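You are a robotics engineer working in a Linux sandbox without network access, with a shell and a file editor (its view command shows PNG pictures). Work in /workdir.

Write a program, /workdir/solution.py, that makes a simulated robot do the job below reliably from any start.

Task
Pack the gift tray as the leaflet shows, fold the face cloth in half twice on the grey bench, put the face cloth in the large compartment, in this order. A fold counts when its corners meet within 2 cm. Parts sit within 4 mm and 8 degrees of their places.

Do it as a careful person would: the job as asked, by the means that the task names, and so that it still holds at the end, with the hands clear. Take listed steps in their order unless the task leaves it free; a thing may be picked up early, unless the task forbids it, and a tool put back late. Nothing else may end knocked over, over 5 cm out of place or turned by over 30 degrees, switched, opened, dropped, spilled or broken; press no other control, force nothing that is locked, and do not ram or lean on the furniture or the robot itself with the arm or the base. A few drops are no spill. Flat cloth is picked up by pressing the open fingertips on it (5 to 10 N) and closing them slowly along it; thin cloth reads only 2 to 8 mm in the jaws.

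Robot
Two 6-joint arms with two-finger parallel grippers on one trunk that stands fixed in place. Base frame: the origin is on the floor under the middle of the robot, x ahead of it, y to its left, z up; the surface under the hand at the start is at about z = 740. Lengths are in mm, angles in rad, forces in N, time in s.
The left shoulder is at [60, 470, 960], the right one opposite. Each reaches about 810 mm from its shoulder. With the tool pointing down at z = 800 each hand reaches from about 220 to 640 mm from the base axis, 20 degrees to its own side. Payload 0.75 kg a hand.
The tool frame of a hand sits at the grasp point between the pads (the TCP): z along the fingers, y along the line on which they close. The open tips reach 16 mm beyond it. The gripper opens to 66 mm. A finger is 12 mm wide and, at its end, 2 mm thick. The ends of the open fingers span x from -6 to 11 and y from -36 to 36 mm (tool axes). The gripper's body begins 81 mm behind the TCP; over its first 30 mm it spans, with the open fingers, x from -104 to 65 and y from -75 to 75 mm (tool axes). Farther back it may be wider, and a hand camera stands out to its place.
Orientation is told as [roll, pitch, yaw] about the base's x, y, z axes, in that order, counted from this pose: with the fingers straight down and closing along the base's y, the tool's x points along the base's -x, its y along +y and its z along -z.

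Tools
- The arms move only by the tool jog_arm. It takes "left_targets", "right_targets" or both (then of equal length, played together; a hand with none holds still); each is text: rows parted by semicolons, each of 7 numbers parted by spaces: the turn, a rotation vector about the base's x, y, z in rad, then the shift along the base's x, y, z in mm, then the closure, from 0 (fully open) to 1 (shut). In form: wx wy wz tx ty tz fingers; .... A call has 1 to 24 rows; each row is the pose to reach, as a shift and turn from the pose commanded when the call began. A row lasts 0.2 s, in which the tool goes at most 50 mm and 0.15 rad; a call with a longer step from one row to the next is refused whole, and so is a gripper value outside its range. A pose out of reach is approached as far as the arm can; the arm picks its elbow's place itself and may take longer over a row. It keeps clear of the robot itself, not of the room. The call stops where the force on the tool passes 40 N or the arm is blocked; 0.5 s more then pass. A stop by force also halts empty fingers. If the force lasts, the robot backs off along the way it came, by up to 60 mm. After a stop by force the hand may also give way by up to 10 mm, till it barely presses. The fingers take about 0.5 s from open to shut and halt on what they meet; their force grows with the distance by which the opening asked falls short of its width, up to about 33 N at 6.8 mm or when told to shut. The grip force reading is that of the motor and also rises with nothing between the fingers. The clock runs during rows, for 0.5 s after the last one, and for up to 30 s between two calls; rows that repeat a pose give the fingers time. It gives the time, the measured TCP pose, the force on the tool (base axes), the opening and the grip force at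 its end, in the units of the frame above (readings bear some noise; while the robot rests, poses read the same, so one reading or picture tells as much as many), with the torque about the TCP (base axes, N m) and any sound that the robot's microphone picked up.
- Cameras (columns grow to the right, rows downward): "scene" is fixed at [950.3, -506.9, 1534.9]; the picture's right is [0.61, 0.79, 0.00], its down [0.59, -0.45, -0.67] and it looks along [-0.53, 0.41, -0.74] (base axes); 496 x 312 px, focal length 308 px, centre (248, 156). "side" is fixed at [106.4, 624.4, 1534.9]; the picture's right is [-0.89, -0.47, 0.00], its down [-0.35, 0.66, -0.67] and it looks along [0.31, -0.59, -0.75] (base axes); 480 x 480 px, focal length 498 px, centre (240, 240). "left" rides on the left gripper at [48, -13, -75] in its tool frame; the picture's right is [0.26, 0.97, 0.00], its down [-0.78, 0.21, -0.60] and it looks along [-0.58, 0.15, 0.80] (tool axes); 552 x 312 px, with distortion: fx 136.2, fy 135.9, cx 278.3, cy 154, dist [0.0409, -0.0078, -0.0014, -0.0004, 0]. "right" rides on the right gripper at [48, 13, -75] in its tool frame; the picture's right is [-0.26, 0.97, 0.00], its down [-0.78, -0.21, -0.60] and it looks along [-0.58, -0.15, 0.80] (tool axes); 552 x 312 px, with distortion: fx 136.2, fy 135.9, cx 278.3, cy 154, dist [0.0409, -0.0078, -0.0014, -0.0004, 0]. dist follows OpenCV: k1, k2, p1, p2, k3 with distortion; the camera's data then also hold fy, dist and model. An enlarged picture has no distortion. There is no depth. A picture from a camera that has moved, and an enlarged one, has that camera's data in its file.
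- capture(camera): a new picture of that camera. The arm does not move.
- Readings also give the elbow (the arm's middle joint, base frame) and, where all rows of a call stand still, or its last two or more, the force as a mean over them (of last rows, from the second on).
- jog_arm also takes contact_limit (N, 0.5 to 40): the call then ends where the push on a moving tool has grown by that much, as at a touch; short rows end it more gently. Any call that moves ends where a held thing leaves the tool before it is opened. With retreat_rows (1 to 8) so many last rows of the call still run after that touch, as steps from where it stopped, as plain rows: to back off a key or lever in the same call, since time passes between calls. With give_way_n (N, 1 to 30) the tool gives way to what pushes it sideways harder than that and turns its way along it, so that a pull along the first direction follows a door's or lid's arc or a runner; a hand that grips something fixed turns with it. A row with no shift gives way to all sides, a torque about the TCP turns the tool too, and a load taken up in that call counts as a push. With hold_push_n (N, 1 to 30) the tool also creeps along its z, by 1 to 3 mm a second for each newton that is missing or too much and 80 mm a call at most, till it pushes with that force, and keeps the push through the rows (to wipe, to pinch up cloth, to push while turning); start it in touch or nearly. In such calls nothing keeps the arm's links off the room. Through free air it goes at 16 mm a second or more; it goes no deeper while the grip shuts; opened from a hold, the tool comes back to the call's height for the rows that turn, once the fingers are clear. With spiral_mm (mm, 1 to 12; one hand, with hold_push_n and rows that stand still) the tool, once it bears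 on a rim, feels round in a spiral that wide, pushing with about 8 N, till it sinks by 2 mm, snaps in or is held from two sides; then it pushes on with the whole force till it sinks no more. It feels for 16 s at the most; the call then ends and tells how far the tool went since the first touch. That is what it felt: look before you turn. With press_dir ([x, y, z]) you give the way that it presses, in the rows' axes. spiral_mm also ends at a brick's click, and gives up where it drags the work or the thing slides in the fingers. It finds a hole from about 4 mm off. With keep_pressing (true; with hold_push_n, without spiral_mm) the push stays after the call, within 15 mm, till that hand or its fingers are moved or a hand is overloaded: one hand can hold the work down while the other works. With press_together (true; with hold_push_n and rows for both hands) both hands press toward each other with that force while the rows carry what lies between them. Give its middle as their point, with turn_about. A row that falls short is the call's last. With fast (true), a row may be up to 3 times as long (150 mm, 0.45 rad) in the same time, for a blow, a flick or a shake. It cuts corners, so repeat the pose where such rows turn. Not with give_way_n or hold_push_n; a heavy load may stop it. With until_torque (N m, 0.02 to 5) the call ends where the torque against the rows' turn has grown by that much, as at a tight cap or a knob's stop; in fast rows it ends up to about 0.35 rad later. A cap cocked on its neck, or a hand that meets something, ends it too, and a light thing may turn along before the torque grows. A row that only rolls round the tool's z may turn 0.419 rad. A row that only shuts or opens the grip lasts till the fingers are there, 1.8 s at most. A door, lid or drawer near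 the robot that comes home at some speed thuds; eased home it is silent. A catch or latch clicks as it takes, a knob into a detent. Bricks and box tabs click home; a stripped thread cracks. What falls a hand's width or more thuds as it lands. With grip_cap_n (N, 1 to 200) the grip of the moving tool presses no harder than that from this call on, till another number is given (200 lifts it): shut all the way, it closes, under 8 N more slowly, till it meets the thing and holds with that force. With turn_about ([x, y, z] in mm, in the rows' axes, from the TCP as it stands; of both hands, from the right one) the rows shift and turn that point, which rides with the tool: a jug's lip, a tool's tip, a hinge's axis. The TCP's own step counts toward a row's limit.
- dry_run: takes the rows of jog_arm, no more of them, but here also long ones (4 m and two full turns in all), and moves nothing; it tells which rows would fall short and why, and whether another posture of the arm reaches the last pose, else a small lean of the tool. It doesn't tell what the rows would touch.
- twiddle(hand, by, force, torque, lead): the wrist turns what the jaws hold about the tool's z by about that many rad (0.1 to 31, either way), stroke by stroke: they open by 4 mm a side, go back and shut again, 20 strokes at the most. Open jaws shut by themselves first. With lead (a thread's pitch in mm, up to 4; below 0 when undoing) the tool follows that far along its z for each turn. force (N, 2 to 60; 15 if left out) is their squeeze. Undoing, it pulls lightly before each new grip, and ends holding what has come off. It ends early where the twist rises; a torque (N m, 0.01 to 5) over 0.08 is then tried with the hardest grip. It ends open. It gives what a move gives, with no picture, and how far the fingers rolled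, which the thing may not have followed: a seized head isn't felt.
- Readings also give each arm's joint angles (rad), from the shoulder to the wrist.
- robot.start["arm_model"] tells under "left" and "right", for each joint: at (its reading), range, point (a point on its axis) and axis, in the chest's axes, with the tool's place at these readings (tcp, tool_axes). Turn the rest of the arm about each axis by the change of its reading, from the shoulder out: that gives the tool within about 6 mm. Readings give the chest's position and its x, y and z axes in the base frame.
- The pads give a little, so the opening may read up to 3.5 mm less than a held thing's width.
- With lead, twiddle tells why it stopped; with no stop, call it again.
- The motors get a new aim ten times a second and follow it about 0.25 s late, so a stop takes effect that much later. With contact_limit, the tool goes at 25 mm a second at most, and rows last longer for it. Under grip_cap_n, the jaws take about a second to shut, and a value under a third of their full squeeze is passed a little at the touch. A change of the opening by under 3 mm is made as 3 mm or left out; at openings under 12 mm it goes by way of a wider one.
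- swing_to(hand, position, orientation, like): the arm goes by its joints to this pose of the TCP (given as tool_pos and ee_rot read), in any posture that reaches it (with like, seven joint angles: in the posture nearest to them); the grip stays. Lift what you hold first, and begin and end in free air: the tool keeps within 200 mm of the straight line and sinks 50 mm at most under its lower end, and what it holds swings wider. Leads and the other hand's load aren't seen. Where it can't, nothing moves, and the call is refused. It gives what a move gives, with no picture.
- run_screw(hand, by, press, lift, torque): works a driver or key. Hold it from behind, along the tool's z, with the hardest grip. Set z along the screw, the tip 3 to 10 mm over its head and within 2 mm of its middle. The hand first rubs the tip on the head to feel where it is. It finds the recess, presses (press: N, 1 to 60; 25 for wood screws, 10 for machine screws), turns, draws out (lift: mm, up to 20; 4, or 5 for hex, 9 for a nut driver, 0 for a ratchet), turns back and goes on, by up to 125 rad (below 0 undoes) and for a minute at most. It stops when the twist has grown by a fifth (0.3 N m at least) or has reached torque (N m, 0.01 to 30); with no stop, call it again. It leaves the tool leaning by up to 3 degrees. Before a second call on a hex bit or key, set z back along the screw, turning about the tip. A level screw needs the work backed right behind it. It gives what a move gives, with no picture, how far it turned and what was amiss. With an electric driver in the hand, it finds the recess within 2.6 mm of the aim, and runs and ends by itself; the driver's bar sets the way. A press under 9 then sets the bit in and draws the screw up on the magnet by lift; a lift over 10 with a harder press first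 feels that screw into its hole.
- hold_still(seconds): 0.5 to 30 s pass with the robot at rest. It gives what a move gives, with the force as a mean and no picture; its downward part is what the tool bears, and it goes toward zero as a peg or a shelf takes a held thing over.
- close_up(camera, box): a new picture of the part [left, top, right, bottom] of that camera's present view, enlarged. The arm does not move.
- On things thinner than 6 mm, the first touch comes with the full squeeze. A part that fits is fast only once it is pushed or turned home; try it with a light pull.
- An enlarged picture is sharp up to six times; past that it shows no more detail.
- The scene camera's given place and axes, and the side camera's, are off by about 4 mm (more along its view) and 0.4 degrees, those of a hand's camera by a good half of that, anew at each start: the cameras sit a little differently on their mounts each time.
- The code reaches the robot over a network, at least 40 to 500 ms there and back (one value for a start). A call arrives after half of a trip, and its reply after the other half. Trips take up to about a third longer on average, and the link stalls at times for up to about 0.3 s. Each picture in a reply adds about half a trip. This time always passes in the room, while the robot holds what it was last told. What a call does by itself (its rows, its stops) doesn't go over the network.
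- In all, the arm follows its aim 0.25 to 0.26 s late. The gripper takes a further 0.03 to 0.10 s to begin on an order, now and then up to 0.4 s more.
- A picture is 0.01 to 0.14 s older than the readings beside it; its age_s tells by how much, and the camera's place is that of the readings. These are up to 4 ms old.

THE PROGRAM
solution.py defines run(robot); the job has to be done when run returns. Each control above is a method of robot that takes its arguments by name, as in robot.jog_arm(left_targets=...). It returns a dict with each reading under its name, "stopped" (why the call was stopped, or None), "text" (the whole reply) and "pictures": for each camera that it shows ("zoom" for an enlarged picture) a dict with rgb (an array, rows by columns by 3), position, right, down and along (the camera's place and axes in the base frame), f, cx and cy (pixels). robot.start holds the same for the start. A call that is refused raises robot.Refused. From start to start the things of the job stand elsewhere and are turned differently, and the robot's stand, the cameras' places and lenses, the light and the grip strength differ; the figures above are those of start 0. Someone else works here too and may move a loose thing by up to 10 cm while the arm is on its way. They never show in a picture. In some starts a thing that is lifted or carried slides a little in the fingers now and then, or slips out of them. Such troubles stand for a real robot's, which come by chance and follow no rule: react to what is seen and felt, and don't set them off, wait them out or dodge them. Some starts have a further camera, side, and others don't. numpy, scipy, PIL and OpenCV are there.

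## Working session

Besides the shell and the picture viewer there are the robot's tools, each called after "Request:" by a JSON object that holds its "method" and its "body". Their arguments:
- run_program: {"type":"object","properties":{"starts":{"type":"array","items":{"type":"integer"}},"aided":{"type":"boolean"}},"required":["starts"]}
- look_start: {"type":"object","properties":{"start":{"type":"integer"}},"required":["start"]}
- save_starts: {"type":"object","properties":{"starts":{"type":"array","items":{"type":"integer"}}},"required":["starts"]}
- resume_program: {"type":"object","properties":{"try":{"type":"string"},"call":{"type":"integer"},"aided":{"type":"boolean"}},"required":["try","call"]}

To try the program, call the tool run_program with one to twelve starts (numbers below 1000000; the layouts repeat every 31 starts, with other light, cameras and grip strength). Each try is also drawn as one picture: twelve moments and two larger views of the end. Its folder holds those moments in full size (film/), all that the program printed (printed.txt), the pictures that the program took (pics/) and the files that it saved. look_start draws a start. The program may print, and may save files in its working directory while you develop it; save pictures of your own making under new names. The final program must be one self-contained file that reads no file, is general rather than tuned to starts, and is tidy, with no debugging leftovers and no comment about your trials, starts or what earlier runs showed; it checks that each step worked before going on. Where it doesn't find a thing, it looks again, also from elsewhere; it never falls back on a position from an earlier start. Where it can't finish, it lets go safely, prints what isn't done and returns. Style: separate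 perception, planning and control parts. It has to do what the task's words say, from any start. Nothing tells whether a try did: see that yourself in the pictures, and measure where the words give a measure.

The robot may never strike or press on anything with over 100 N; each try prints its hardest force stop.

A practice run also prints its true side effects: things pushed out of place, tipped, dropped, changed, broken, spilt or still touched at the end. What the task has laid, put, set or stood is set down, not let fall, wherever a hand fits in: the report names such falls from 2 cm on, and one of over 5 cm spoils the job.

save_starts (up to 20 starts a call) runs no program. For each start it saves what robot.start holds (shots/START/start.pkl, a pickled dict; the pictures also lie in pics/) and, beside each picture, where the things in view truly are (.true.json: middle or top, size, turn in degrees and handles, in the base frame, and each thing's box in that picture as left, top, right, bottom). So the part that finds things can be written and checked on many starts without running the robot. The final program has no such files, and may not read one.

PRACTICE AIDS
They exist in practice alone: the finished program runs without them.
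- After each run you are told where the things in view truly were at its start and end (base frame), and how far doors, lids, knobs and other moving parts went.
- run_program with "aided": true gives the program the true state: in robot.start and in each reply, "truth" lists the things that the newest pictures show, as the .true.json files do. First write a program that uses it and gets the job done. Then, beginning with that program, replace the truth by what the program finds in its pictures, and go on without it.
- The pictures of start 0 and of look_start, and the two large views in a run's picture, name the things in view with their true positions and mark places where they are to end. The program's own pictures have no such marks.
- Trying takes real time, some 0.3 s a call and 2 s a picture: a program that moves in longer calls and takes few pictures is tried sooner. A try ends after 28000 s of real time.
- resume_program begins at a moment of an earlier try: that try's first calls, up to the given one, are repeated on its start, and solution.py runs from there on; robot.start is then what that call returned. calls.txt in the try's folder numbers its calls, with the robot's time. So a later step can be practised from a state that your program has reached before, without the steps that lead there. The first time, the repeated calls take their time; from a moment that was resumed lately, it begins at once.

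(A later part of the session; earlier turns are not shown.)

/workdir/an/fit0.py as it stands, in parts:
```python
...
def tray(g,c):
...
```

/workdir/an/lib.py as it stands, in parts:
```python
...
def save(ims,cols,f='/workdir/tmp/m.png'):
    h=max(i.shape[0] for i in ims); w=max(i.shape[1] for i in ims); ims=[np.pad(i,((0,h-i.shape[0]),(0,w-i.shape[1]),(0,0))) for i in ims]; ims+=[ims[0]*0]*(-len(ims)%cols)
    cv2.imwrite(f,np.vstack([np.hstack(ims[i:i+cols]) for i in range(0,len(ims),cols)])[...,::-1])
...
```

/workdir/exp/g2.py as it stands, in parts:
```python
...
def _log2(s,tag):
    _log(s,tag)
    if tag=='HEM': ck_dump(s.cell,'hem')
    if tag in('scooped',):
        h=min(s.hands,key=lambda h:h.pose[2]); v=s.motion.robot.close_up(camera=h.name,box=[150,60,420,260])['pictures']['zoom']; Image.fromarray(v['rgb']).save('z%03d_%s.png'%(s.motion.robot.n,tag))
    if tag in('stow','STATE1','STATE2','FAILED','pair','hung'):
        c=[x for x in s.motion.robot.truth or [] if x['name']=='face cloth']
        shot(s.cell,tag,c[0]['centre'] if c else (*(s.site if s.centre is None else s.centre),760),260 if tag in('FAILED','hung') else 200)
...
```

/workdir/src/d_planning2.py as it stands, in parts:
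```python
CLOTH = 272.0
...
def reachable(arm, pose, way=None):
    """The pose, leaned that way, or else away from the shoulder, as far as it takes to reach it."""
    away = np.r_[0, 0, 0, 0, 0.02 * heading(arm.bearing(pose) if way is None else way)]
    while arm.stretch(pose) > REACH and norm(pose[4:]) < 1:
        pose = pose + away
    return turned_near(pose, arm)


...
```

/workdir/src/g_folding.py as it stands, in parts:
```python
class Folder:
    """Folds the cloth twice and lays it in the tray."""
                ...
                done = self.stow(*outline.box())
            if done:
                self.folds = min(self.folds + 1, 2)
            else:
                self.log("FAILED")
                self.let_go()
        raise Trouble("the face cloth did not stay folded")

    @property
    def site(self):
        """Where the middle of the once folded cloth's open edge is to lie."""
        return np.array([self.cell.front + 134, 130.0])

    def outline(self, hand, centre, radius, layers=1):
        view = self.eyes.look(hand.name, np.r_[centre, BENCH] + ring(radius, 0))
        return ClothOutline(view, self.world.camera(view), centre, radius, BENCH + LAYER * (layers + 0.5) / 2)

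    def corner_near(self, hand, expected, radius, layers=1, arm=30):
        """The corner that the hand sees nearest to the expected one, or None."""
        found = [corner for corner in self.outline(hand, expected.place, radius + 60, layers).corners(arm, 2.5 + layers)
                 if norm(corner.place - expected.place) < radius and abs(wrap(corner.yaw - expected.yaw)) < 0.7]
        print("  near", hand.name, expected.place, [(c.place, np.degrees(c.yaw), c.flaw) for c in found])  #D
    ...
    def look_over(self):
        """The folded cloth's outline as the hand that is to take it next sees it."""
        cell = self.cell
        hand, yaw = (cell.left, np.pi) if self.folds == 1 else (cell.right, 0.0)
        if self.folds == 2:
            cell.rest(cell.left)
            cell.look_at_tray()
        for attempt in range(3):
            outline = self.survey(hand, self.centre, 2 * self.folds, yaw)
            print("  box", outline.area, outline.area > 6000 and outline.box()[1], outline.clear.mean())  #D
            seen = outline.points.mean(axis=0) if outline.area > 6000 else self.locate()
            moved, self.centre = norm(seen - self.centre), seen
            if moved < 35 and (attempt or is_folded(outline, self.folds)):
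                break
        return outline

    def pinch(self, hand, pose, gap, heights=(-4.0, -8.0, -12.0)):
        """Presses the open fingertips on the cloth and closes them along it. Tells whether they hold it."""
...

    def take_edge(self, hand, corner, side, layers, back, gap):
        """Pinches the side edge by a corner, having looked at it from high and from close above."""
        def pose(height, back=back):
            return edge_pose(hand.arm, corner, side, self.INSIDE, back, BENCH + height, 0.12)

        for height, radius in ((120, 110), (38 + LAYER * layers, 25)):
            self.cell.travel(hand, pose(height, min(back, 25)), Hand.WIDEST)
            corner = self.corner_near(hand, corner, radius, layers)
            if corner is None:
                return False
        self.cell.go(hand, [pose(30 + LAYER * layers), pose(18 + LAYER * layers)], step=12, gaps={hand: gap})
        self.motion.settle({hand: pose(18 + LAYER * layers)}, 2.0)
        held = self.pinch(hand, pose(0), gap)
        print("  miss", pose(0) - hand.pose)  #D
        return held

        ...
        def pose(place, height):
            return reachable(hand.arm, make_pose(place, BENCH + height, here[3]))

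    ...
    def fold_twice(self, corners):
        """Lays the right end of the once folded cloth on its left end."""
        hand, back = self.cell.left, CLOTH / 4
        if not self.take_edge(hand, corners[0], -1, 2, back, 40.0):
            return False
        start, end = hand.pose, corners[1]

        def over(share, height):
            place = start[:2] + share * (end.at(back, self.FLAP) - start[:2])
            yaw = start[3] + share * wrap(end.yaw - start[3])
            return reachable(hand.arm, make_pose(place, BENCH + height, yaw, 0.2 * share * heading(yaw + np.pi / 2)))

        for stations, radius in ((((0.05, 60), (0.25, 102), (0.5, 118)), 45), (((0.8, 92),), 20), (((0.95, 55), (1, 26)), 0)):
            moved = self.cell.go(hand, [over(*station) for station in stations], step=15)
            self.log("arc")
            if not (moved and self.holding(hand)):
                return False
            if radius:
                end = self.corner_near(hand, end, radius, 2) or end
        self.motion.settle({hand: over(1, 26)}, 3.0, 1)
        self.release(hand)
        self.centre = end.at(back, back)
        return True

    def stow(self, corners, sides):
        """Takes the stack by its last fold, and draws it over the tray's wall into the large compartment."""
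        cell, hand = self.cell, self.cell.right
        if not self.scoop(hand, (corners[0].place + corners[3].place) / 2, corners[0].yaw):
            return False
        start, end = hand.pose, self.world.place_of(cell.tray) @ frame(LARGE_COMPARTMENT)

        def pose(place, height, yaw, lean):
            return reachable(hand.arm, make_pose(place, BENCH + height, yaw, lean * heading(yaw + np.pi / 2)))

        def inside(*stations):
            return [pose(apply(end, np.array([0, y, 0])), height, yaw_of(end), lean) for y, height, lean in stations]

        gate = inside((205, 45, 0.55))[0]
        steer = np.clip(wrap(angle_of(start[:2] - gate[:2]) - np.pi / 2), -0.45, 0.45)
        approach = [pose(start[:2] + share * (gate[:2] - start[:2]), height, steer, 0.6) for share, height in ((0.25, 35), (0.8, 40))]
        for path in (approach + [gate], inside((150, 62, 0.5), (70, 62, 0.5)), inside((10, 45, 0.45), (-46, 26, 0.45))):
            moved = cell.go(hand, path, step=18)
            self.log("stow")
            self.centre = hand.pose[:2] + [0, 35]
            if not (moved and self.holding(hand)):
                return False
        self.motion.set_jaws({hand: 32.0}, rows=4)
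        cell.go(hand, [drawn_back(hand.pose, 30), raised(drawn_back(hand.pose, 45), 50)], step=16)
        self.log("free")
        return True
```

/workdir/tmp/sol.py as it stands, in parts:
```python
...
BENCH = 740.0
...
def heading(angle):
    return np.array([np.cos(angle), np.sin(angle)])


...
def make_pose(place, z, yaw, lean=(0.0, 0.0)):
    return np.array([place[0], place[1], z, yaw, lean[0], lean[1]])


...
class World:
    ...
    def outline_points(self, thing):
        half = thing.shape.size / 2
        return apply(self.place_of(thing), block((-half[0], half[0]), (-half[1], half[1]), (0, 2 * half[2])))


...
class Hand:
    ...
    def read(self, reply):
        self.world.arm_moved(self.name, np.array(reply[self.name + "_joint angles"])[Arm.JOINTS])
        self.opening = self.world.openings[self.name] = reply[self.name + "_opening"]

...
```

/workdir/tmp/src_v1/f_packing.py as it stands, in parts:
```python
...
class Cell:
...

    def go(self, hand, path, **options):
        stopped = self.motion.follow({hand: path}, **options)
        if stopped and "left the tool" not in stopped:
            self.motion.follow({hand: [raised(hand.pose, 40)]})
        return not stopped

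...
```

```bash
cd /workdir; cat src/c_perception2.py src/d_planning.py src/z_main.py; cat exp/g2.py; cat exp/g1.py; cat tools/mkc.sh tools/final.sh tools/show.sh tools/sh2.sh
```

```text
class Corner:
    """A square corner of the cloth. The cloth fills the quarter turn that follows yaw; a low flaw marks a clear one."""

    def __init__(self, place, yaw, flaw=0.0):
        self.place, self.yaw, self.flaw = place, yaw, flaw

    def at(self, first, second):
        """The place that lies so far along its first and its second edge."""
        return self.place + first * heading(self.yaw) + second * heading(self.yaw + np.pi / 2)


class ClothOutline:
    """The outline that the cloth has in a view if it lies at the level z: points 1 mm apart, anticlockwise."""

    def __init__(self, view, camera, centre, radius, z):
        plan = Plan(centre - radius, centre + radius, 1.0)
        mask = (plan.drawn(view, camera, view.coloured(["purple"]), z) > 0.5).astype(np.uint8)
        mask = cv2.morphologyEx(cv2.morphologyEx(mask, cv2.MORPH_CLOSE, plan.disc(5)), cv2.MORPH_OPEN, plan.disc(3))
        self.area = float(mask.sum())
        self.points, self.clear = np.zeros((0, 2)), np.zeros(0, bool)
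        if self.area < 600:
            return
        points = ndimage.gaussian_filter1d(plan.outlines(mask)[0][::-1], 1.2, axis=0, mode="wrap")
        lengths = np.r_[0, np.cumsum(norm(np.diff(points, axis=0)))]
        self.points = np.array([np.interp(np.arange(lengths[-1]), lengths, column) for column in points.T]).T
        outward = unit(np.roll(self.points, -3, axis=0) - np.roll(self.points, 3, axis=0))[:, ::-1] * [1, -1]
        beside = np.c_[self.points + 6 * outward, np.full(len(outward), z)]
        level = view.sample((view.log - view.white).mean(axis=2), view.pixels(apply(inverse(camera), beside))[None])[0]
        self.clear = (level > -0.82) & (abs(self.points - centre) < radius - 3).all(axis=1)

    def corners(self, arm=36, bluntness=3.5):
        """The places where two straight stretches of that length meet squarely, the clearest first."""
        count = len(self.points)
        if count < 3 * arm:
            return []
        lines, flaws = [], 0.0
        for way in (1, -1):
            index = (np.arange(count)[:, None] + way * np.arange(int(1.5 * bluntness) + 1, arm)) % count
            stretch = self.points[index]
            middle = stretch.mean(axis=1)
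            along = unit(np.einsum("k,nkc->nc", np.linspace(-1, 1, index.shape[1]), stretch))
            lines.append((middle, along))
            bend = abs(cross(along[:, None], stretch - middle[:, None])).max(axis=1)
            flaws = flaws + (bend / 2.0) ** 2 + 12 * (1 - self.clear[index].mean(axis=1))
        (first_middle, first), (second_middle, second) = lines
        sine = cross(first, second)
        places = first_middle + first * (cross(second_middle - first_middle, second) / np.maximum(sine, 0.1))[:, None]
        skew = np.arctan2(sine, (first * second).sum(axis=1)) - np.pi / 2
        flaws = flaws + (skew / 0.2) ** 2 + (norm(places - self.points) / bluntness) ** 2
        best = np.flatnonzero((flaws < 9) & (flaws == ndimage.minimum_filter1d(flaws, arm, mode="wrap")))
        return sorted((Corner(places[k], angle_of(first[k]) + skew[k] / 2, flaws[k]) for k in best),
                      key=lambda corner: corner.flaw)

    def box(self):
        """The corners of the least rectangle round the outline, anticlockwise from the far right one, and its sides."""
        centre, sides, degrees = cv2.minAreaRect(self.points.astype(np.float32))
        yaw = wrap(np.radians(degrees), np.pi / 2)
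        sides = np.array(sides if abs(wrap(np.radians(degrees) - yaw, np.pi)) < 1 else sides[::-1])
        corners = [Corner(centre + x * sides[0] / 2 * heading(yaw) + y * sides[1] / 2 * heading(yaw + np.pi / 2),
                          yaw + (k + 1) * np.pi / 2) for k, (x, y) in enumerate(((1, -1), (1, 1), (-1, 1), (-1, -1)))]
        return corners, sides


# ======================================================================== planning

WORK_AREA = (np.array([235.0, -640.0]), np.array([700.0, 640.0]))
REACH = 588.0
CARRY_HEIGHT = 40.0
TRAVEL_Z = BENCH + 125
GRIP_HEIGHT = {DISH: 8.5, RACK: 13.0, SOAP: 7.0, LIGHT: 10.0}
RELEASE_HEIGHT = {DISH: 2.0, RACK: 5.0, SOAP: 1.5, LIGHT: 1.5}
SEAT_DEPTH = {DISH: 7.5, RACK: 15.0, SOAP: 0.0, LIGHT: 7.5}
GRIPPER_BODY = block((-104, 65), (-75, 75), (-111, -81))
RESTING = {"left": make_pose((300, 250), 1020, 0.0, (0.15, 0)), "right": make_pose((300, -290), 1020, 0.0, (0.15, 0))}


def lookouts(hand):
    """Poses from which a hand's camera sees its side of the bench."""
    rest = RESTING[hand]
    side = np.sign(rest[1])
    return [rest, rest + [0, 0, 20, 0, 0.4, 0], make_pose((330, 470 * side), 1040, 0.0, (0.35, 0)),
            make_pose((340, 110 * side), 1000, 0.0, (0.4, -0.2 * side))]


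def turned_near(pose, arm):
    """The pose with its yaw counted so that the wrist need not wind round."""
    bearing = arm.bearing(pose)
    return np.r_[pose[:3], bearing + wrap(pose[3] - bearing), pose[4:]]


def viewpoint(arm, place, distance, yaw=None):
    """The most upright pose in which a hand's camera has a place on the bench in clear view."""
    bearing = arm.bearing(place)
    for lean in np.arange(0, 1.0, 0.04):
        pose = drawn_back(make_pose(place, BENCH, bearing if yaw is None else yaw, lean * heading(bearing)), distance)
        pose[:3] -= (36 - 0.1 * distance) * tool_frame(pose)[:3, 0]
        if arm.stretch(pose) <= REACH:
            break
    return turned_near(pose, arm)


def strain(arm, pose, far):
    """How awkward a pose near the bench is. The gripper should stay short of x = far, where the leaflet leans."""
    body = apply(tool_frame(pose), GRIPPER_BODY)
    winding = abs(wrap(pose[3] - arm.bearing(pose)))
    if arm.stretch(pose) > REACH or body[:, 2].min() < BENCH + 35 or winding > 2.7:
        return np.inf
    return norm(pose[4:]) + 0.1 * winding + max(0.0, (body[:, 0] - 0.5 * (body[:, 2] - BENCH)).max() - far) / 40


def best_pose(arm, place, z, yaws, far, present, sideways=(0.0,)):
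    """The least awkward pose at a place that has one of the yaws and leans about its closing line, and its strain.

    Of two that are about as good, it is the one nearer to the present pose.
    """
    choices = []
    for yaw, lean, side in itertools.product(yaws, np.arange(-0.9, 0.91, 0.05), sideways):
        pose = turned_near(make_pose(place, z, yaw, lean * heading(yaw) + side * heading(yaw + np.pi / 2)), arm)
        choices.append((strain(arm, pose, far) + 4 * abs(side), pose))
    cost, pose = min(choices, key=lambda choice: choice[0] + 0.03 * abs(choice[1][3] - present[3]))
    return pose, cost


def grasp_pose(arm, shape, place, far, present):
    """Where the fingers take a part across its width, and the pose's strain."""
    yaws = np.arange(12) * np.pi / 6 if shape is LIGHT else yaw_of(place) + np.array([0, np.pi])
    return best_pose(arm, place[:2, 3], place[2, 3] + GRIP_HEIGHT[shape], yaws, far, present, (0, -0.1, 0.1, -0.2, 0.2))


def finger_room(pose, width, gap, obstacles):
    """How far the nearest obstacle point is from the space in which the fingers close from gap to width."""
    x, y, z = apply(inverse(tool_frame(pose)), obstacles).T
    rise = FINGERTIPS[2] - z
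    return np.max([-rise, abs(x - FINGERTIPS[0]) - 5 - 0.27 * rise, width / 2 - 2 - abs(y),
                   abs(y) - gap / 2 - 2.2 - 0.47 * rise], axis=0).min()


def cramped_grasp(arm, shape, place, gap, obstacles):
    """Where the fingers take a part that lies, maybe tilted, among obstacles, and the pose's strain."""
    lean = -unit(place[:2, 2]) * min(tilt_of(place), 0.5)
    yaws = np.arange(12) * np.pi / 6 if shape is LIGHT else yaw_of(place) + np.array([0, np.pi])
    shifts = [0] if shape is LIGHT else shape.size[0] * np.array([0, -0.22, 0.22])
    choices = []
    for yaw, shift, height in itertools.product(yaws, shifts, (GRIP_HEIGHT[shape], shape.size[2] - 5.5)):
        spot = apply(place, np.array([shift, 0, height]))
        pose = turned_near(make_pose(spot, spot[2], yaw, lean), arm)
        room = finger_room(pose, shape.size[1], gap, obstacles)
        choices.append((strain(arm, pose, np.inf) + max(0.0, 3 - room) / 3 + abs(shift) / 60 + height / 50, pose))
    cost, pose = min(choices, key=lambda choice: choice[0])
    return pose, cost


def placing_pose(arm, held, goal, yaws):
    """The pose that brings a held part to its goal, turned by that one of the yaws which suits the arm best."""
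    poses = [pose_of(goal @ level_frame(0, 0, 0, yaw) @ inverse(held), arm.bearing(goal[:2, 3])) for yaw in yaws]
    return min(poses, key=lambda pose: abs(pose[3] - arm.bearing(pose)) + max(0.0, arm.stretch(pose) - REACH) / 5)


def relay_goal(giver, taker, shape, held, clutter, front):
    """A free place on the bench at which one arm can set a held part down and the other can take it."""
    choices = []
    for x, y, yaw in itertools.product(front + np.arange(0, 200, 12), np.arange(-168, 169, 14), np.radians([90, 110, 70, 130, 50])):
        reach = norm(np.array([x, y]) - taker.shoulder[:2])
        if reach > REACH + 70:
            continue
        goal = level_frame(x, y, BENCH, yaw)
        local = abs(apply(inverse(goal), clutter)[:, :2]) - shape.size[:2] / 2 - [0, 14]
        room = min(norm(np.maximum(local, 0)).min(initial=35), 35)
        pose = placing_pose(giver, held, goal, (0, np.pi))
        if room > 3 and giver.stretch(pose) <= REACH:
            edge = max(0.0, front + 22 + abs(heading(yaw)[0]) * shape.size[0] / 2 - x)
            choices.append((max(0.0, reach - REACH + 8) / 30 + (35 - room) ** 2 / 250 + edge / 40
                            + 0.3 * abs(yaw - np.pi / 2) + reach / 2000, goal))
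    if not choices:
        raise Trouble("no free place between the arms")
    return min(choices, key=lambda choice: choice[0])[1]


def carry_path(start, end, lift, tall, radius, front):
    """Poses from above start to above end that keep low, going round tall things where that is not far.

    lift is the fingertips' height over the held part's foot; tall holds points on the tops of tall things.
    """
    def sampled(via):
        corners = np.array([start[:2], via, end[:2]])
        lengths = np.r_[0, np.cumsum(norm(np.diff(corners, axis=0)) + 1e-6)]
        along = np.linspace(0, lengths[-1], int(lengths[-1] / 28) + 2)
        places = np.array([np.interp(along, lengths, column) for column in corners.T]).T
        gaps = norm(places[:, None] - tall[:, :2]) - radius
        return places, (tall[:, 2] + 12 - 2 * np.maximum(gaps, 0)).max(axis=1, initial=BENCH + CARRY_HEIGHT)

    middle = (start[:2] + end[:2]) / 2
    vias = [np.maximum(middle + [dx, dy], [front + 10, -np.inf]) for dx in range(-150, 91, 30) for dy in (-50, 0, 50)]
    places, heights = min((sampled(via) for via in [middle, *vias]), key=lambda route: (
        norm(np.diff(route[0], axis=0)).sum() + 3 * (route[1] - BENCH - CARRY_HEIGHT).sum()))
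    shares = np.linspace(0, 1, len(places))[:, None]
    return list(np.c_[places, heights + lift, start[3:] + shares * (end[3:] - start[3:])])


def run(robot):
    cell = Cell(robot)
    packer, folder = Packer(cell), Folder(cell)
    steps = [("finding the tray", cell.survey_tray), ("packing the tray", packer.run),
             ("folding the face cloth and laying it in the large compartment", folder.run),
             ("checking the packed parts", packer.run)]
    try:
        cell.calibrate_cameras()
        while steps:
            steps[0][1]()
            steps.pop(0)
    except (Trouble, robot.Refused) as trouble:
        print("Not done: %s (%s)." % ("; ".join(name for name, _ in steps), trouble))
    cell.withdraw()
@staged
def run(cell,stage):
    f=Folder(cell); L,R=cell.left,cell.right
    if stage=='hem': f.fold_once(); f.folds=1
    else: f.folds=1+(stage=='twice'); f.centre=f.site-[68,-68*(f.folds-1)]
    if f.folds==1:
        o=f.look_over(); f.log('STATE1'); assert f.fold_twice(o.box()[0]); f.folds=2
    o=f.look_over(); f.log('STATE2'); f.stow(*o.box()); cell.rest(R); f.log('STATE2')
_log=Folder.log
def _log2(s,tag):
    _log(s,tag)
    if tag=='HEM': ck_dump(s.cell,'hem')
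    if tag in('scooped',):
        h=min(s.hands,key=lambda h:h.pose[2]); v=s.motion.robot.close_up(camera=h.name,box=[150,60,420,260])['pictures']['zoom']; Image.fromarray(v['rgb']).save('z%03d_%s.png'%(s.motion.robot.n,tag))
    if tag in('stow','STATE1','STATE2','FAILED','pair','hung'):
        c=[x for x in s.motion.robot.truth or [] if x['name']=='face cloth']
        shot(s.cell,tag,c[0]['centre'] if c else (*(s.site if s.centre is None else s.centre),760),260 if tag in('FAILED','hung') else 200)
Folder.log=_log2
def _after(name,stage):
    g=getattr(Folder,name)
    def h(s,*a):
        r=g(s,*a)
        if r: ck_dump(s.cell,stage)
        return r
    setattr(Folder,name,h)
_after('fold_once','once'); _after('fold_twice','twice')
@staged
def run(cell,stage):
    f=Folder(cell); L,R=cell.left,cell.right; p=Packer(cell)
    try:
        if stage is None:
            cell.calibrate_cameras(); cell.survey_tray(); p.run(); cell.rest(L,R); ck_dump(cell,'packed')
        if stage=='hem':
            if f.fold_once(): f.folds=1
            else: f.let_go()
        if stage in('once','twice'): f.folds=1+(stage=='twice'); f.centre=f.site-[68,-68*(f.folds-1)]
        f.run(); shot(cell,'end',apply(cell.world.place_of(cell.tray),np.zeros(3)),190)
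        if stage is None: p.run()
        print('ALL DONE')
    except Trouble as t: print('TROUBLE',t)
    cell.withdraw(); f.log('END')
_log=Folder.log
def _log2(s,tag):
    _log(s,tag)
    if tag=='HEM': ck_dump(s.cell,'hem')
    if tag in('STATE1','STATE2','FAILED','pair','hung'):
        c=[x for x in s.motion.robot.truth or [] if x['name']=='face cloth']
        shot(s.cell,tag,c[0]['centre'] if c else (*(s.site if s.centre is None else s.centre),760),260 if tag in('FAILED','hung') else 200)
Folder.log=_log2
def _after(name,stage):
    g=getattr(Folder,name)
    def h(s,*a):
        r=g(s,*a)
        if r: ck_dump(s.cell,stage)
        return r
    setattr(Folder,name,h)
_after('fold_once','once'); _after('fold_twice','twice')
#!/bin/sh
cd /workdir
python3 - <<'PY'
import glob,pickle,zlib,base64,os
out=[]
for f in sorted(glob.glob('runs/*/ck_*.pkl'))[-150:]:
    d=pickle.load(open(f,'rb')); d['run']=f.split('/')[1]; out.append(d)
open('tmp/_cks.py','w').write('\nCKS=%r\n'%base64.b64encode(zlib.compress(pickle.dumps(out[::-1]))).decode())
PY
cat src/*.py exp/dbg.py exp/spy2.py tmp/_cks.py exp/ck.py "$@" > solution.py; python3 -m py_compile solution.py
#!/bin/sh
cd /workdir; cat src/*.py | grep -v '#D$' | grep -v '^ *self\.log("' > ${1:-solution.py}; python3 -m py_compile ${1:-solution.py}
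#!/bin/sh
cd /workdir; r=${1:-$(ls -d runs/* | tail -1)}; sed -n '/CHECKPOINT packed\|RESUMED/,$p' $r/out.txt | sed 's/np.float64//g; s/array//g; s/\([0-9]\.[0-9][0-9]\)[0-9]*/\1/g' | cut -c1-250
#!/bin/sh
# sh2.sh run [grep -v pattern]
cd /workdir; cat runs/$1/out.txt | sed 's/np.float64//g; s/array//g; s/\([0-9]\.[0-9]\)[0-9]*/\1/g; s/  */ /g' | cut -c1-${W:-200}
```

```bash
cd /workdir; cat exp/dbg.py exp/spy2.py exp/ck.py; ls runs | tail -15; tools/sh2.sh 041_start14 | head -90; cat an/roll.py
```

```text
# ---- experiment helpers
import sys, time, pickle
from PIL import Image
np.set_printoptions(precision=2, suppress=True, linewidth=200)
D = np.radians
LIMIT = [750, 1700]
class Spy:
    """wraps robot: logs calls, keeps truth"""
    def __init__(s, robot):
        s.r = robot; s.start = robot.start; s.Refused = robot.Refused; s.n = 0; s.truth = robot.start.get('truth'); s.log = []; s.t = robot.start.get('t', 0); s.t0 = time.time(); s.last = robot.start
    def __getattr__(s, name):
        def f(**k):
            if s.n > LIMIT[0] or time.time() - s.t0 > LIMIT[1]: raise RuntimeError('debug limit')
            r = getattr(s.r, name)(**k); s.n += 1
            if r.get('truth'): s.truth = r['truth']
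            if 't' in r: s.t = r['t']
            if 'left_tool_pos' in r: s.last = r
            s.log.append((s.n, name, k, {a: b for a, b in r.items() if a != 'pictures'}))
            if r.get('stopped'): print('STOP', s.n, r['stopped'])
            for l in r.get('text','').split('\n'):
                if 'out of reach' in l or 'short' in l or 'sound' in l: print('NOTE', s.n, l[:200])
            return r
        return f
    def thing(s, name, k=0): return [x for x in s.truth if x['name'] == name][k]
    def zoom(s, cam, P, radius, name):
        c = s.start['pictures'][cam]
        d = np.array(P) - c['position']; z = d @ c['along']
        u = c['cx'] + c['f'] * (d @ c['right']) / z; v = c['cy'] + c['f'] * (d @ c['down']) / z; r = c['f'] * radius / z
        H, W = c['rgb'].shape[:2]
        p = s.close_up(camera=cam, box=[float(x) for x in (max(0, u - r), max(0, v - r), min(W, u + r), min(H, v + r))])['pictures']['zoom']
        Image.fromarray(p['rgb']).save('z%03d_%s.png' % (s.n, name))
    def done(s):
        pickle.dump(s.log, open('log.pkl', 'wb')); print('real %.0f sim %.0f' % (time.time() - s.t0, s.t)); sys.stdout.flush()
class FakeWorld:
    def __init__(s, start, model):
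        s.arms = {h: Arm(model[h], np.array([0, 0, 960.])) for h in HANDS}; s.joints = {}; s.openings = {}
    def joint_offsets(s, h): return np.zeros(6)
    def tool(s, h): return s.arms[h].tool_at(s.joints[h])
_look=Eyes.look
def _spy_look(self,camera,points=None,margin=12):
    v=_look(self,camera,points,margin); v.n=self.robot.n; v.truth=self.robot.truth; return v
Eyes.look=_spy_look
def _draw(w,view,ths,mean,k=2):
    im=cv2.resize((255*(view.rgb/255).clip(0,1)**.7).astype(np.uint8),None,fx=k,fy=k,interpolation=cv2.INTER_CUBIC)
    for P,u,n,o,*_ in w.edges(view,ths,mean,.5):
        for a,b in zip(u,o): cv2.circle(im,(int((a[0]*k+k/2-.5)*8),int((a[1]*k+k/2-.5)*8)),9,(0,255,0) if abs(b)<1 else (255,255,0) if abs(b)<1.5 else (255,0,0),-1,cv2.LINE_AA,3)
    return im
_fit=World.fit; _cnt=[0]; FITS=[]
def _spy_fit(self,view,things,reaches,guess=None):
    m,S,q=_fit(self,view,things,reaches,guess); c=m-self.belief.mean; _cnt[0]+=1
    txt=''
    for t in things:
        if t.shape is FINGERS or not view.truth: continue
        own=t.base@nudge(self.part(t,m)); P=self.arms[t.holder].tool_at(self.joints[t.holder]+self.joint_offsets(t.holder,m))@own if t.holder else own
        cen=apply(P,np.array([0,0,t.shape.size[2]/2])); tr=[np.array(x['centre']) for x in view.truth if x['name']==t.shape.name]
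        if tr: txt+=' err %s'%(cen-min(tr,key=lambda x:norm(x-cen))).round(1)
    print('   fit n%d %s %s q=%s surprise %.0f%s'%(view.n,view.camera,[t.shape.name[-5:] for t in things],np.round(q,2),c@np.linalg.solve(self.belief.spread,c),txt)); sys.stdout.flush()
    Image.fromarray(_draw(self,view,things,m)).save('f%03d_%03d.jpg'%(view.n,_cnt[0]),quality=88)
    FITS.append((view.n,view.camera,view.focal,view.centre,[(t.shape.name,T,t.holder) for t,T in zip(things,self.to_camera(view,things,m))],self.edges(view,things,m,1),q))
    return m,S,q
World.fit=_spy_fit

# ---- checkpoints
def ck_dump(cell,stage):
    b=cell.motion.robot; w=cell.world; r=cell.motion.call('hold_still',seconds=0.5)
    names=[k for k in w.belief.blocks if not isinstance(k,Thing)]; idx=np.concatenate([w.belief.blocks[k] for k in names+[cell.tray]])
    s={k:v for k,v in b.start.items() if k not in('text','truth')}; s['pictures']={k:{a:(c.shape if a=='rgb' else c) for a,c in p.items()} for k,p in s['pictures'].items()}
    d=dict(t=r['t'],j=list(r['right_joint angles']),stage=stage,start=s,names=names,mean=w.belief.mean[idx],spread=w.belief.spread[np.ix_(idx,idx)],tray=cell.tray.base,
        contents=[(t.shape.name,p) for t,p in cell.tray.contents.items()],hands={n:(h.lead,h.gap,h.pressing) for n,h in cell.motion.hands.items()},n=b.n)
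    pickle.dump(d,open('ck_%s.pkl'%stage,'wb')); print('CHECKPOINT',stage,'own call',b.n,'t',r['t']); sys.stdout.flush()
def ck_load(robot):
    import base64,zlib
    now=robot.start; all_=pickle.loads(zlib.decompress(base64.b64decode(CKS)))
    d=min(all_,key=lambda d:abs(d['t']-now.get('t',0))+100*norm(np.array(d['j'])-now['right_joint angles']) if 't' in now else 0)
    b=Spy(robot); s=d['start']
    for p in s['pictures'].values(): p['rgb']=np.zeros(p['rgb'],np.uint8)
    b.start=s; cell=Cell(b); w=cell.world
    for h in cell.motion.hands.values(): h.read(now); h.lead,h.gap,h.pressing=d['hands'][h.name]
    w.belief=Belief()
    for k in d['names']+[cell.tray]: w.belief.fade(k,0,np.zeros(6))
    w.belief.mean,w.belief.spread=d['mean'],d['spread']; cell.tray.base=d['tray']
    shapes={x.name:x for x in(DISH,RACK,SOAP,LIGHT)}
    for n,p in d['contents']: cell.tray.contents[Thing(shapes[n])]=p
    print('RESUMED',d['run'],d['stage'],d['t'],now.get('t'))
    return b,cell,d['stage']
def _cor(s,tag=''):
    b=s.motion.robot; l=b.last; c=[x for x in b.truth or [] if x['name']=='face cloth']; txt=''
    if c:
        C=np.array(c[0]['own_corners']); txt='%s %s %s'%(C.astype(int).tolist(),c[0]['lies_open'],c[0]['top_z'])
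        d=norm(C[:,None,:2]-C[:,:2])
        if d.max()<90: o=np.argsort(C[:,2]); txt='%s rel %s %s %s SPREAD %.0f'%(C[o[0]].astype(int).tolist(),(C[o[1:]]-C[o[0]]).astype(int).tolist(),c[0]['lies_open'],c[0]['top_z'],d.max())
    print('%-8s n%d t%.0f'%(tag,b.n,b.t),txt,*['| %s %s o%.1f Fz%.0f'%(h.name[0],h.pose.round(1)[:3],h.opening,l[h.name+'_wrist_force'][2]) for h in s.hands[::-1] if h.pose[2]<1000 or h.opening<30]); sys.stdout.flush()
Folder.log=_cor
def shot(cell,name,P,r=170):
    b=cell.motion.robot; b.zoom('side' if 'side' in b.start['pictures'] else 'scene',P,r,name)
_outline=Folder.outline
def _spy_outline(s,hand,centre,radius,layers=1):
    keep=[]; look=s.eyes.look
    s.eyes.look=lambda *a,**k:(keep.append(look(*a,**k)),keep[-1])[1]
    try: o=_outline(s,hand,centre,radius,layers)
    finally: del s.eyes.look
    v=keep[0]; cam=s.world.camera(v); n=s.motion.robot.n
    pickle.dump((v.rgb.round().clip(0,255).astype(np.uint8),cam,v.focal,v.centre,v.truth),open('v%03d_%s.pkl'%(n,hand.name),'wb'))
    plan=Plan(centre-radius,centre+radius,radius/150); z=BENCH+LAYER*(layers+.5)/2
    im=np.nan_to_num(plan.drawn(v,cam,v.rgb,z)); im=np.ascontiguousarray((255*(im/255).clip(0,1)**.7).astype(np.uint8)[:300,:300])
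    for p,cl in zip(o.points,o.clear): im[tuple(((p-plan.low)/plan.cell).round().astype(int)[::-1].clip(0,299))]=(255,255,0) if cl else (255,0,0)
    for c in [x for x in v.truth or [] if x['name']=='face cloth']:
        for k,p in enumerate(c['own_corners']): cv2.circle(im,tuple(int(a) for a in (p[:2]-plan.low)/plan.cell),3,(255,0,0) if k>1 else (0,255,0),1)
    raw=cv2.resize((255*(v.rgb/255).clip(0,1)**.7).astype(np.uint8),(531,300))
    Image.fromarray(np.hstack([im.transpose(1,0,2)[::-1,::-1],raw])).save('o%03d_%s.jpg'%(n,hand.name),quality=90)
    return o
Folder.outline=_spy_outline
def staged(f):
    def run(robot):
        sys.stdout=open('out.txt','w')
        if robot.start.get('t',0)>1 or 'arm_model' not in robot.start: b,cell,stage=ck_load(robot)
        else: b=Spy(robot); cell=Cell(b); stage=None
        try: f(cell,stage)
        except Exception:
            import traceback; traceback.print_exc(file=sys.stdout)
        pickle.dump(FITS,open('fits.pkl','wb')); b.done()
    return run
029_start2
029_start23
029_start6
030_start14
031_start14
032_start14
033_start14
034_start14
035_start14
036_start14
037_start14
038_start14
039_start14
040_start14
041_start14
RESUMED 020_start14 hem 475.7 475.7
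HEM n0 t476 [[422, 142, 746], [378, 59, 744], [462, -47, 760], [482, 143, 760]] 0.3 799.0 | l [480.4 141.8 739.8] o3.2 Fz7 | r [442.2 -37.5 761.7] o4.1 Fz-4
CHECKPOINT hem own call 1 t 476.8
spread n2 t479 [[428, 143, 746], [378, 60, 744], [486, 31, 874], [464, 223, 890]] 0.3 890.0 | l [464.5 219.7 869.1] o2.9 Fz-3 | r [465.4 41.3 871.3] o4.1 Fz-1
spread n3 t482 [[505, 260, 800], [505, -12, 804], [526, 11, 1051], [504, 242, 1069]] 0.2 1069.0 | l [ 508. 237.7 1048.5] o2.9 Fz-4 | r [ 506. 24. 1044.5] o4.1 Fz-4
spread n5 t488 [[442, 259, 744], [435, -16, 744], [410, 11, 836], [386, 241, 849]] 0.5 849.0 | l [388. 237.8 828.9] o2.9 Fz1 | r [389.7 20.4 829.3] o3.9 Fz2
 near right [449.2 -6. ] [(([435.4, -9.1]), (88.8), (0.5))]
 near left [449.2 266. ] [(([443.1, 260.8]), (-180.6), (0.3))]
spread n8 t490 [[442, 259, 744], [435, -16, 744], [427, 7, 786], [414, 239, 803]] 0.5 803.0 | l [413.9 235.2 783.8] o2.9 Fz1 | r [406.7 16.9 783.7] o3.9 Fz1
 near right [435.4 -9.1] [(([435.1, -9.5]), (88.8), (0.4))]
 near left [443.1 260.8] [(([443.5, 259.8]), (-181.7), (0.3))]
spread n11 t492 [[443, 258, 744], [435, -16, 744], [440, 7, 757], [429, 239, 774]] 0.5 774.0 | l [427. 235.1 755. ] o2.9 Fz2 | r [419.8 16.9 757.1] o3.9 Fz1
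open n12 t494 [[442, 258, 744], [435, -16, 744], [439, -5, 758], [429, 249, 774]] 0.5 774.0 | l [426.8 235. 754.9] o29.9 Fz-1 | r [420.2 16.4 756.5] o29.9 Fz2
free n13 t496 [[443, 258, 744], [435, -16, 743], [441, -14, 752], [441, 259, 757]] 0.5 758.0 | l [428.2 236.8 823.3] o29.9 Fz-4 | r [420.9 13.7 815.4] o29.9 Fz-5
CHECKPOINT once own call 14 t 497.3
 box 38990.0 [139.9 285.6] 1.0
STATE1 n18 t507 [[443, 258, 744], [435, -16, 743], [441, -14, 752], [441, 259, 757]] 0.5 758.0 | l [383.4 123.4 988.3] o65.8 Fz-4 | r [ 299.4 -287.5 1037.9] o29.9 Fz1
 near left [442.3 -19.5] [(([442.1, -12.8]), (92.6), (0.3))]
 near left [442.1 -12.8] [(([441.3, -13.6 ]), (90.2), (0.1))]
down n26 t515 [[442, 258, 744], [437, -17, 743], [442, -14, 752], [441, 259, 757]] 0.5 758.0 | l [374.9 -7.4 740.9] o40.1 Fz6 | r [ 299. -288.7 1038.1] o29.9 Fz-0
pinched n28 t518 [[442, 243, 744], [432, -33, 743], [438, -30, 761], [440, 243, 757]] 0.5 762.0 | l [376.8 -7.5 741.8] o8.5 Fz8 | r [ 298.8 -288.9 1037.8] o29.9 Fz-0
 miss [-3.5 1.6 -1.7 -0. -0.0 0.0]
arc n29 t521 [[442, 243, 744], [424, 78, 866], [445, 105, 880], [440, 243, 757]] 0.2 880.0 | l [379.6 115.6 858. ] o8.3 Fz-1 | r [ 298.7 -289. 1038.4] o29.9 Fz-1
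 near left [442.3 266.1] []
arc n31 t523 [[442, 243, 744], [421, 155, 848], [441, 183, 857], [440, 243, 757]] 0.2 857.0 | l [375.6 190.3 835.4] o8.3 Fz-2 | r [ 298.7 -289. 1038.4] o29.9 Fz-0
 near left [442.3 266.1] []
arc n33 t526 [442, 243, 744] rel [[-2, 1, 9], [-3, 0, 49], [-19, -21, 52]] 0.2 796.0 SPREAD 28 | l [374.1 240.9 768. ] o8.3 Fz3 | r [ 298.7 -289. 1038.4] o29.9 Fz0
open n34 t528 [442, 243, 744] rel [[-2, 1, 8], [-1, 28, 33], [-14, -8, 50]] 0.2 794.0 SPREAD 38 | l [373.3 241.1 767.6] o29.9 Fz-1 | r [ 298.6 -289.1 1039. ] o29.9 Fz-0
free n35 t530 [442, 243, 743] rel [[-1, 33, 0], [-1, 1, 5], [-4, 25, 13]] 0.2 774.0 SPREAD 33 | l [373.9 243. 835.9] o29.9 Fz-5 | r [ 298.6 -289.1 1039. ] o29.9 Fz-0
CHECKPOINT twice own call 36 t 531.2
 fit n40 right [' tray'] q=[0.7] surprise 0 err [4.3 4.7 0.1]
 box 22225.0 [159.3 155.1] 1.0
 box 22208.0 [158.4 154.4] 1.0
STATE2 n44 t545 [442, 243, 743] rel [[-1, 33, 0], [-1, 1, 5], [-4, 25, 13]] 0.2 774.0 SPREAD 33 | l [ 300. 248.1 1027. ] o29.9 Fz-2 | r [314.5 105.1 962.6] o65.8 Fz-3
hover n48 t550 [442, 243, 743] rel [[-1, 33, 0], [-1, 1, 5], [-4, 25, 13]] 0.2 774.0 SPREAD 33 | l [ 299.9 248.2 1028.3] o29.9 Fz-1 | r [376.3 135.3 767.2] o57.6 Fz3
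under n49 t552 [442, 243, 743] rel [[-1, 33, 0], [-1, 1, 5], [-4, 25, 13]] 0.2 774.0 SPREAD 33 | l [ 299.9 248.2 1028.3] o29.9 Fz-1 | r [375.7 163.7 763.7] o57.6 Fz6
scooped n51 t556 [441, 249, 743] rel [[-2, 34, 0], [-1, 2, 5], [-4, 23, 13]] 0.2 779.0 SPREAD 34 | l [ 300.2 247.9 1029.6] o29.9 Fz-1 | r [375.7 172. 752.6] o9.2 Fz5
stow n54 t563 [564, -11, 743] rel [[-7, 33, 0], [-1, 2, 5], [-8, 22, 14]] 0.2 803.0 SPREAD 34 | l [ 299.8 247.7 1030.2] o29.9 Fz-0 | r [516.1 -92. 774.2] o8.8 Fz-4
stow n56 t566 [579, -160, 743] rel [[-1, 31, 0], [0, 4, 5], [-3, 21, 9]] 0.2 834.0 SPREAD 31 | l [ 299.8 247.7 1030.2] o29.9 Fz-0 | r [ 520.3 -223.1 805.4] o8.8 Fz-5
stow n58 t568 [584, -269, 747] rel [[-3, 36, 0], [-3, 7, 4], [-3, 24, 14]] 0.2 803.0 SPREAD 36 | l [ 299.7 247.8 1030.5] o29.9 Fz-2 | r [ 526.4 -341.6 774.2] o8.8 Fz2
free n61 t572 [584, -270, 747] rel [[-3, 37, 0], [-3, 8, 4], [-2, 24, 14]] 0.2 774.0 SPREAD 37 | l [ 299.7 247.8 1030.5] o29.9 Fz-1 | r [ 526. -364.3 859.1] o32.1 Fz-5
STATE2 n62 t575 [584, -270, 747] rel [[-3, 37, 0], [-3, 8, 4], [-2, 24, 14]] 0.2 774.0 SPREAD 37 | l [ 299.7 247.8 1030.5] o29.9 Fz0
real 324 sim 575
import sys,pickle,glob,json; sys.path.insert(0,'tmp')
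from sol import *
np.set_printoptions(precision=2,suppress=True,linewidth=200)
s=pickle.load(open('shots/14/start.pkl','rb')); w=World(s)
print(np.array(s['arm_model']['left']['range'])[Arm.JOINTS].T)
def J(h,poses):
    a=w.arms[h]; j=w.joints[h]; cur=pose_of(a.tool_at(j),0)
    for p in poses:
        p=turned_near(p,a)
        for t in np.linspace(0,1,15): j=a.joints_for(tool_frame(cur+t*(p-cur)),j)
        cur=p; print(h,p,j,round(a.stretch(p)))
for x in (340,400):
    J('left',[make_pose((x,-8),742,np.pi,(0,.12)),make_pose((x,230),766,np.pi,(0,-.2)),make_pose((x,230),766,np.pi,(0,-.4)),make_pose((x,230),766,np.pi,(0,-.55)),make_pose((x,230),766,np.pi-.2,(0,-.4)),make_pose((x,230),766,np.pi+.2,(0,-.4))])
    J('right',[make_pose((x,135),765,0,(0,.85)),make_pose((x+130,-520),765,0,(0,.45))])
T=[]
for k in range(31):
    for f in glob.glob('shots/%d/pics/*scene*.true.json'%k):
        d=json.load(open(f)); d=d if isinstance(d,list) else d.get('things',d)
        T+=[(k,[round(v) for v in x['centre'][:2]],x.get('turn',x.get('yaw_deg'))) for x in d if x['name']=='gift tray']
print(T)
```

```bash
cd /workdir; python3 - <<'E'
import re
p='src/g_folding.py'; s=open(p).read()
s=s.replace('''        return np.array([self.cell.front + 134, 130.0])
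''','''        return np.array([self.cell.front + 134, max(-50.0, self.cell.beside + 185)])
''')
s=s.replace('''        hand, yaw = (cell.left, np.pi) if self.folds == 1 else (cell.right, 0.0)
''','''        hand, yaw = cell.right, np.pi if self.folds == 1 else 0.0
''')
s=s.replace('''    def take_edge(self, hand, corner, side, layers, back, gap):''','''    def take_edge(self, hand, corner, side, layers, back, gap):''')
s=s.replace('''self.INSIDE, back, BENCH + height, 0.12)''','''self.INSIDE, back, BENCH + height, 0.12 * layers)''')
s=s.replace('''        held = self.pinch(hand, pose(0), gap)
''','''        held = self.pinch(hand, pose(0), gap, (-4.0, -8.0, -12.0)[layers - 1:])
''')
s=s.replace('''        hand, back = self.cell.left, CLOTH / 4
''','''        hand, back = self.cell.right, CLOTH / 4
''')
s=s.replace('''            return reachable(hand.arm, make_pose(place, BENCH + height, yaw, 0.2 * share * heading(yaw + np.pi / 2)))
''','''            return reachable(hand.arm, make_pose(place, BENCH + height, yaw, 0.2 * share * heading(yaw + np.pi / 2)),
                             yaw - np.pi / 2)
''')
s=s.replace("(-46, 26, 0.45)","(-34, 26, 0.45)")
open(p,'w').write(s)
p='src/f_packing.py'; s=open(p).read()
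s=s.replace('''    def go(self, hand''','''    @property
    def beside(self):
        """The y from which on the bench is clear of the tray."""
        return self.world.outline_points(self.tray)[:, 1].max()

    def go(self, hand''')
open(p,'w').write(s)
p='exp/dbg.py'
E
cat >> exp/g2.py <<'E'
def _log3(s,tag):
    _log2(s,tag)
    if s.folds==1 and tag in('pinched','open','free'):
        h=s.cell.right; print('   pose',h.pose)
        v=s.motion.robot.close_up(camera='right',box=[120,20,440,260])['pictures']['zoom']; Image.fromarray(v['rgb']).save('z%03d_%s.png'%(s.motion.robot.n,tag))
Folder.log=_log3
E
tools/mkc.sh exp/g2.py
```

```text
(no output)
```

Request:
{"method": "resume_program", "body": {"try": "020_start14", "call": 379, "aided": true}}

```text
start 14: the program ran to its end; ended at 570 s after 64 calls; force stops 1, the hardest at 43 N; side effects: none; picture: runs/042_start14/film.png
truly, at the start (base frame, mm): soap dish middle [422.0, 76.0, 749.0], turned -70.0 degrees; slatted rack middle [348.0, 407.0, 751.0], turned -141.0 degrees; guest soap middle [583.0, 315.0, 751.0], turned 39.0 degrees; tea light middle [414.0, 229.0, 752.0], turned -108.0 degrees; tea light middle [451.0, 541.0, 752.0], turned 50.0 degrees; face cloth middle [582.0, 5.0, 763.0], its own corners [[588.0, 81.0, 746.0], [537.0, -3.0, 743.0], [613.0, -132.0, 743.0], [651.0, 85.0, 744.0]], 31% lying open; grey bench top [682.0, -2.0, 740.0], turned -90.0 degrees; large compartment top [527.0, -302.0, 744.0], turned -90.0 degrees; gift tray middle [477.0, -302.0, 754.0], turned -90.0 degrees
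truly, at the end (base frame, mm): soap dish middle [372.0, -302.0, 753.0], turned -90.0 degrees; slatted rack middle [374.0, -301.0, 759.0], turned 90.0 degrees; guest soap middle [373.0, -302.0, 782.0], turned -90.0 degrees; tea light middle [373.0, -382.0, 756.0], turned -140.0 degrees; tea light middle [374.0, -221.0, 756.0], turned -9.0 degrees; face cloth middle [516.0, -302.0, 757.0], its own corners [[581.0, -233.0, 748.0], [578.0, -247.0, 767.0], [580.0, -230.0, 764.0], [579.0, -231.0, 757.0]], 26% lying open; grey bench top [682.0, -2.0, 740.0], turned -90.0 degrees; large compartment top [517.0, -301.0, 744.0], turned -90.0 degrees; gift tray middle [467.0, -301.0, 754.0], turned -90.0 degrees
```

```bash
cd /workdir; tools/sh2.sh 042_start14 | tail -n +8; ls runs/042_start14
```

```text
 near left [449.2 136.0] [(([449.9, 126.9]), (178.5), (0.1))]
spread n8 t490 [[450, 124, 744], [429, -149, 744], [421, -126, 783], [419, 106, 803]] 0.5 803.0 | l [418.9 103.2 783.4] o2.7 Fz1 | r [ 403.5 -115.3 781.9] o4.1 Fz1
 near right [ 431.6 -142.5] [(([ 431.1, -142.1]), (86.0), (0.5))]
 near left [449.9 126.9] [(([450.6, 125.6]), (177.1), (0.3))]
spread n11 t492 [[451, 123, 744], [429, -149, 744], [436, -127, 757], [435, 104, 775]] 0.5 775.0 | l [432.7 101.6 755.5] o2.7 Fz2 | r [ 417.4 -115.4 757.4] o4.1 Fz1
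open n12 t493 [[450, 123, 744], [429, -150, 744], [434, -138, 757], [436, 114, 775]] 0.5 775.0 | l [433.9 99.8 756.6] o29.8 Fz2 | r [ 418.9 -115.5 757.4] o29.9 Fz2
free n13 t495 [[450, 123, 744], [429, -150, 743], [438, -146, 751], [447, 124, 758]] 0.5 758.0 | l [434.6 102.1 820.6] o29.8 Fz-5 | r [ 418.1 -117.8 820.4] o29.9 Fz-6
CHECKPOINT once own call 14 t 496.3
 box 39077.0 [143.4 285.2] 0.9
STATE1 n18 t506 [[450, 123, 744], [429, -150, 743], [438, -146, 751], [447, 124, 758]] 0.5 758.0 | l [ 299.3 248.4 1032. ] o29.8 Fz1 | r [380.3 -16.7 989.7] o65.8 Fz-5
 near right [ 437.4 -151.1] [(([ 438.3, -144.5]), (90.1), (2.3))]
 near right [ 438.3 -144.5] [(([ 437.2, -143.7]), (89.0), (1.9))]
down n26 t514 [[450, 123, 744], [429, -150, 743], [438, -146, 751], [447, 124, 758]] 0.5 758.0 | l [ 298.4 249.3 1031.7] o29.8 Fz0 | r [ 370.6 -132.3 746. ] o42.2 Fz30
STOP 27 stopped in row 1 (right hand): the force on the tool passed its limit at 43 N (the readings are from after the stop); the commanded pose is now the measured one
pinched n28 t516 [[450, 123, 744], [428, -154, 746], [437, -151, 753], [447, 123, 757]] 0.5 761.0 | l [ 298. 248.8 1031.7] o29.8 Fz0 | r [ 371.6 -131.4 747.1] o5.1 Fz6
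 pose [ 371.5 -131.4 747.0 3.1 0.0 0.2]
 miss [-2.2 -3.1 -7.0 0.0 -0. -0.0]
arc n30 t520 [[450, 120, 744], [425, -50, 857], [445, -13, 864], [447, 121, 757]] 0.3 867.0 | l [ 298.3 248.5 1031.7] o29.8 Fz0 | r [374.8 -14.4 854. ] o4.2 Fz-1
 near right [447.6 133.9] [(([447.8, 132.7]), (-179.2), (0.8))]
arc n32 t522 [450, 120, 744] rel [[-3, 1, 13], [-15, -77, 91], [-2, -69, 99]] 0.2 845.0 SPREAD 79 | l [ 298.6 248.2 1032.4] o29.8 Fz-1 | r [377.6 59.7 830.7] o4.2 Fz2
 near right [447.8 132.7] [(([447.0, 131.0]), (-180.8), (0.3))]
arc n34 t524 [450, 120, 744] rel [[-3, 0, 14], [-18, -13, 36], [-7, -4, 43]] 0.2 790.0 SPREAD 22 | l [ 298.9 248.5 1032.4] o29.8 Fz-0 | r [377.8 103.8 763.5] o4.2 Fz4
open n36 t527 [449, 114, 744] rel [[-2, 2, 7], [1, 6, 20], [-12, -6, 22]] 0.2 782.0 SPREAD 18 | l [ 298.9 248.5 1032.4] o29.8 Fz0 | r [379.3 106. 761.9] o30.3 Fz3
 pose [379.3 105.9 761.8 3.1 0.0 0.4]
free n38 t529 [448, 113, 744] rel [[-1, 2, 6], [1, 9, 16], [-9, -6, 19]] 0.2 780.0 SPREAD 18 | l [ 298.9 248.5 1032.4] o29.8 Fz0 | r [379.4 105.8 822.1] o30.4 Fz-4
 pose [379.4 105.8 822.1 3.1 -0. 0.3]
CHECKPOINT twice own call 40 t 530.2
 fit n43 right [' tray'] q=[0.7] surprise 0 err [4.4 4.7 0.1]
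 box 20706.0 [148.1 147.9] 1.0
STATE2 n45 t542 [448, 113, 744] rel [[-1, 2, 6], [1, 9, 16], [-9, -6, 19]] 0.2 780.0 SPREAD 18 | l [ 298.9 248.5 1032.4] o29.8 Fz-1 | r [337. 21.2 979.9] o66.0 Fz-3
hover n49 t546 [448, 113, 744] rel [[-1, 2, 6], [1, 9, 16], [-9, -6, 19]] 0.2 780.0 SPREAD 18 | l [ 298.9 248.5 1032.4] o29.8 Fz-0 | r [378.4 -9. 764.1] o57.3 Fz3
under n50 t549 [448, 113, 744] rel [[-1, 2, 6], [1, 9, 16], [-9, -6, 19]] 0.2 780.0 SPREAD 18 | l [ 298.9 248.5 1032.4] o29.8 Fz0 | r [377.5 17.4 763.9] o58.0 Fz4
scooped n52 t552 [448, 119, 744] rel [[-2, 2, 7], [0, 8, 17], [-10, -7, 19]] 0.2 781.0 SPREAD 18 | l [ 298.5 248. 1032.4] o29.8 Fz-1 | r [380.1 26.5 753. ] o10.0 Fz5
stow n55 t559 [549, 9, 744] rel [[-3, 2, 7], [-4, 6, 18], [-8, -11, 19]] 0.2 791.0 SPREAD 17 | l [ 298.5 248. 1032.4] o29.8 Fz-0 | r [513.2 -96.4 768.4] o9.4 Fz-4
stow n57 t561 [580, -137, 743] rel [[-2, 2, 5], [-2, 5, 11], [-7, -9, 22]] 0.2 829.0 SPREAD 15 | l [ 298.5 248. 1032.4] o29.8 Fz-0 | r [ 522.2 -223.4 807.4] o9.4 Fz-5
stow n59 t564 [581, -233, 748] rel [[-2, 2, 9], [-1, 3, 16], [-4, -13, 20]] 0.2 796.0 SPREAD 16 | l [ 298.5 248. 1032.4] o29.8 Fz-1 | r [ 524.6 -329.6 773.6] o9.4 Fz3
free n62 t568 [581, -233, 748] rel [[-2, 2, 9], [-1, 3, 16], [-3, -14, 19]] 0.2 780.0 SPREAD 17 | l [ 298.5 248. 1032.4] o29.8 Fz0 | r [ 523.1 -352. 859.6] o31.6 Fz-4
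STATE2 n63 t570 [581, -233, 748] rel [[-2, 2, 9], [-1, 3, 16], [-3, -14, 19]] 0.2 780.0 SPREAD 17 | l [ 298.5 248. 1032.4] o29.8 Fz0
real 212 sim 570
calls.txt
ck_hem.pkl
ck_once.pkl
ck_twice.pkl
f043_001.jpg
film
film.png
fits.pkl
log.pkl
o006_right.jpg
o007_left.jpg
o009_right.jpg
o010_left.jpg
o018_right.jpg
o021_right.jpg
o023_right.jpg
o031_right.jpg
o033_right.jpg
o045_right.jpg
out.txt
pics
printed.txt
solution.py
v006_right.pkl
v007_left.pkl
v009_right.pkl
v010_left.pkl
v018_right.pkl
v021_right.pkl
v023_right.pkl
v031_right.pkl
v033_right.pkl
v045_right.pkl
z019_STATE1.png
z029_pinched.png
z037_open.png
z039_free.png
z046_STATE2.png
z053_scooped.png
z056_stow.png
z058_stow.png
z060_stow.png
z064_STATE2.png
```

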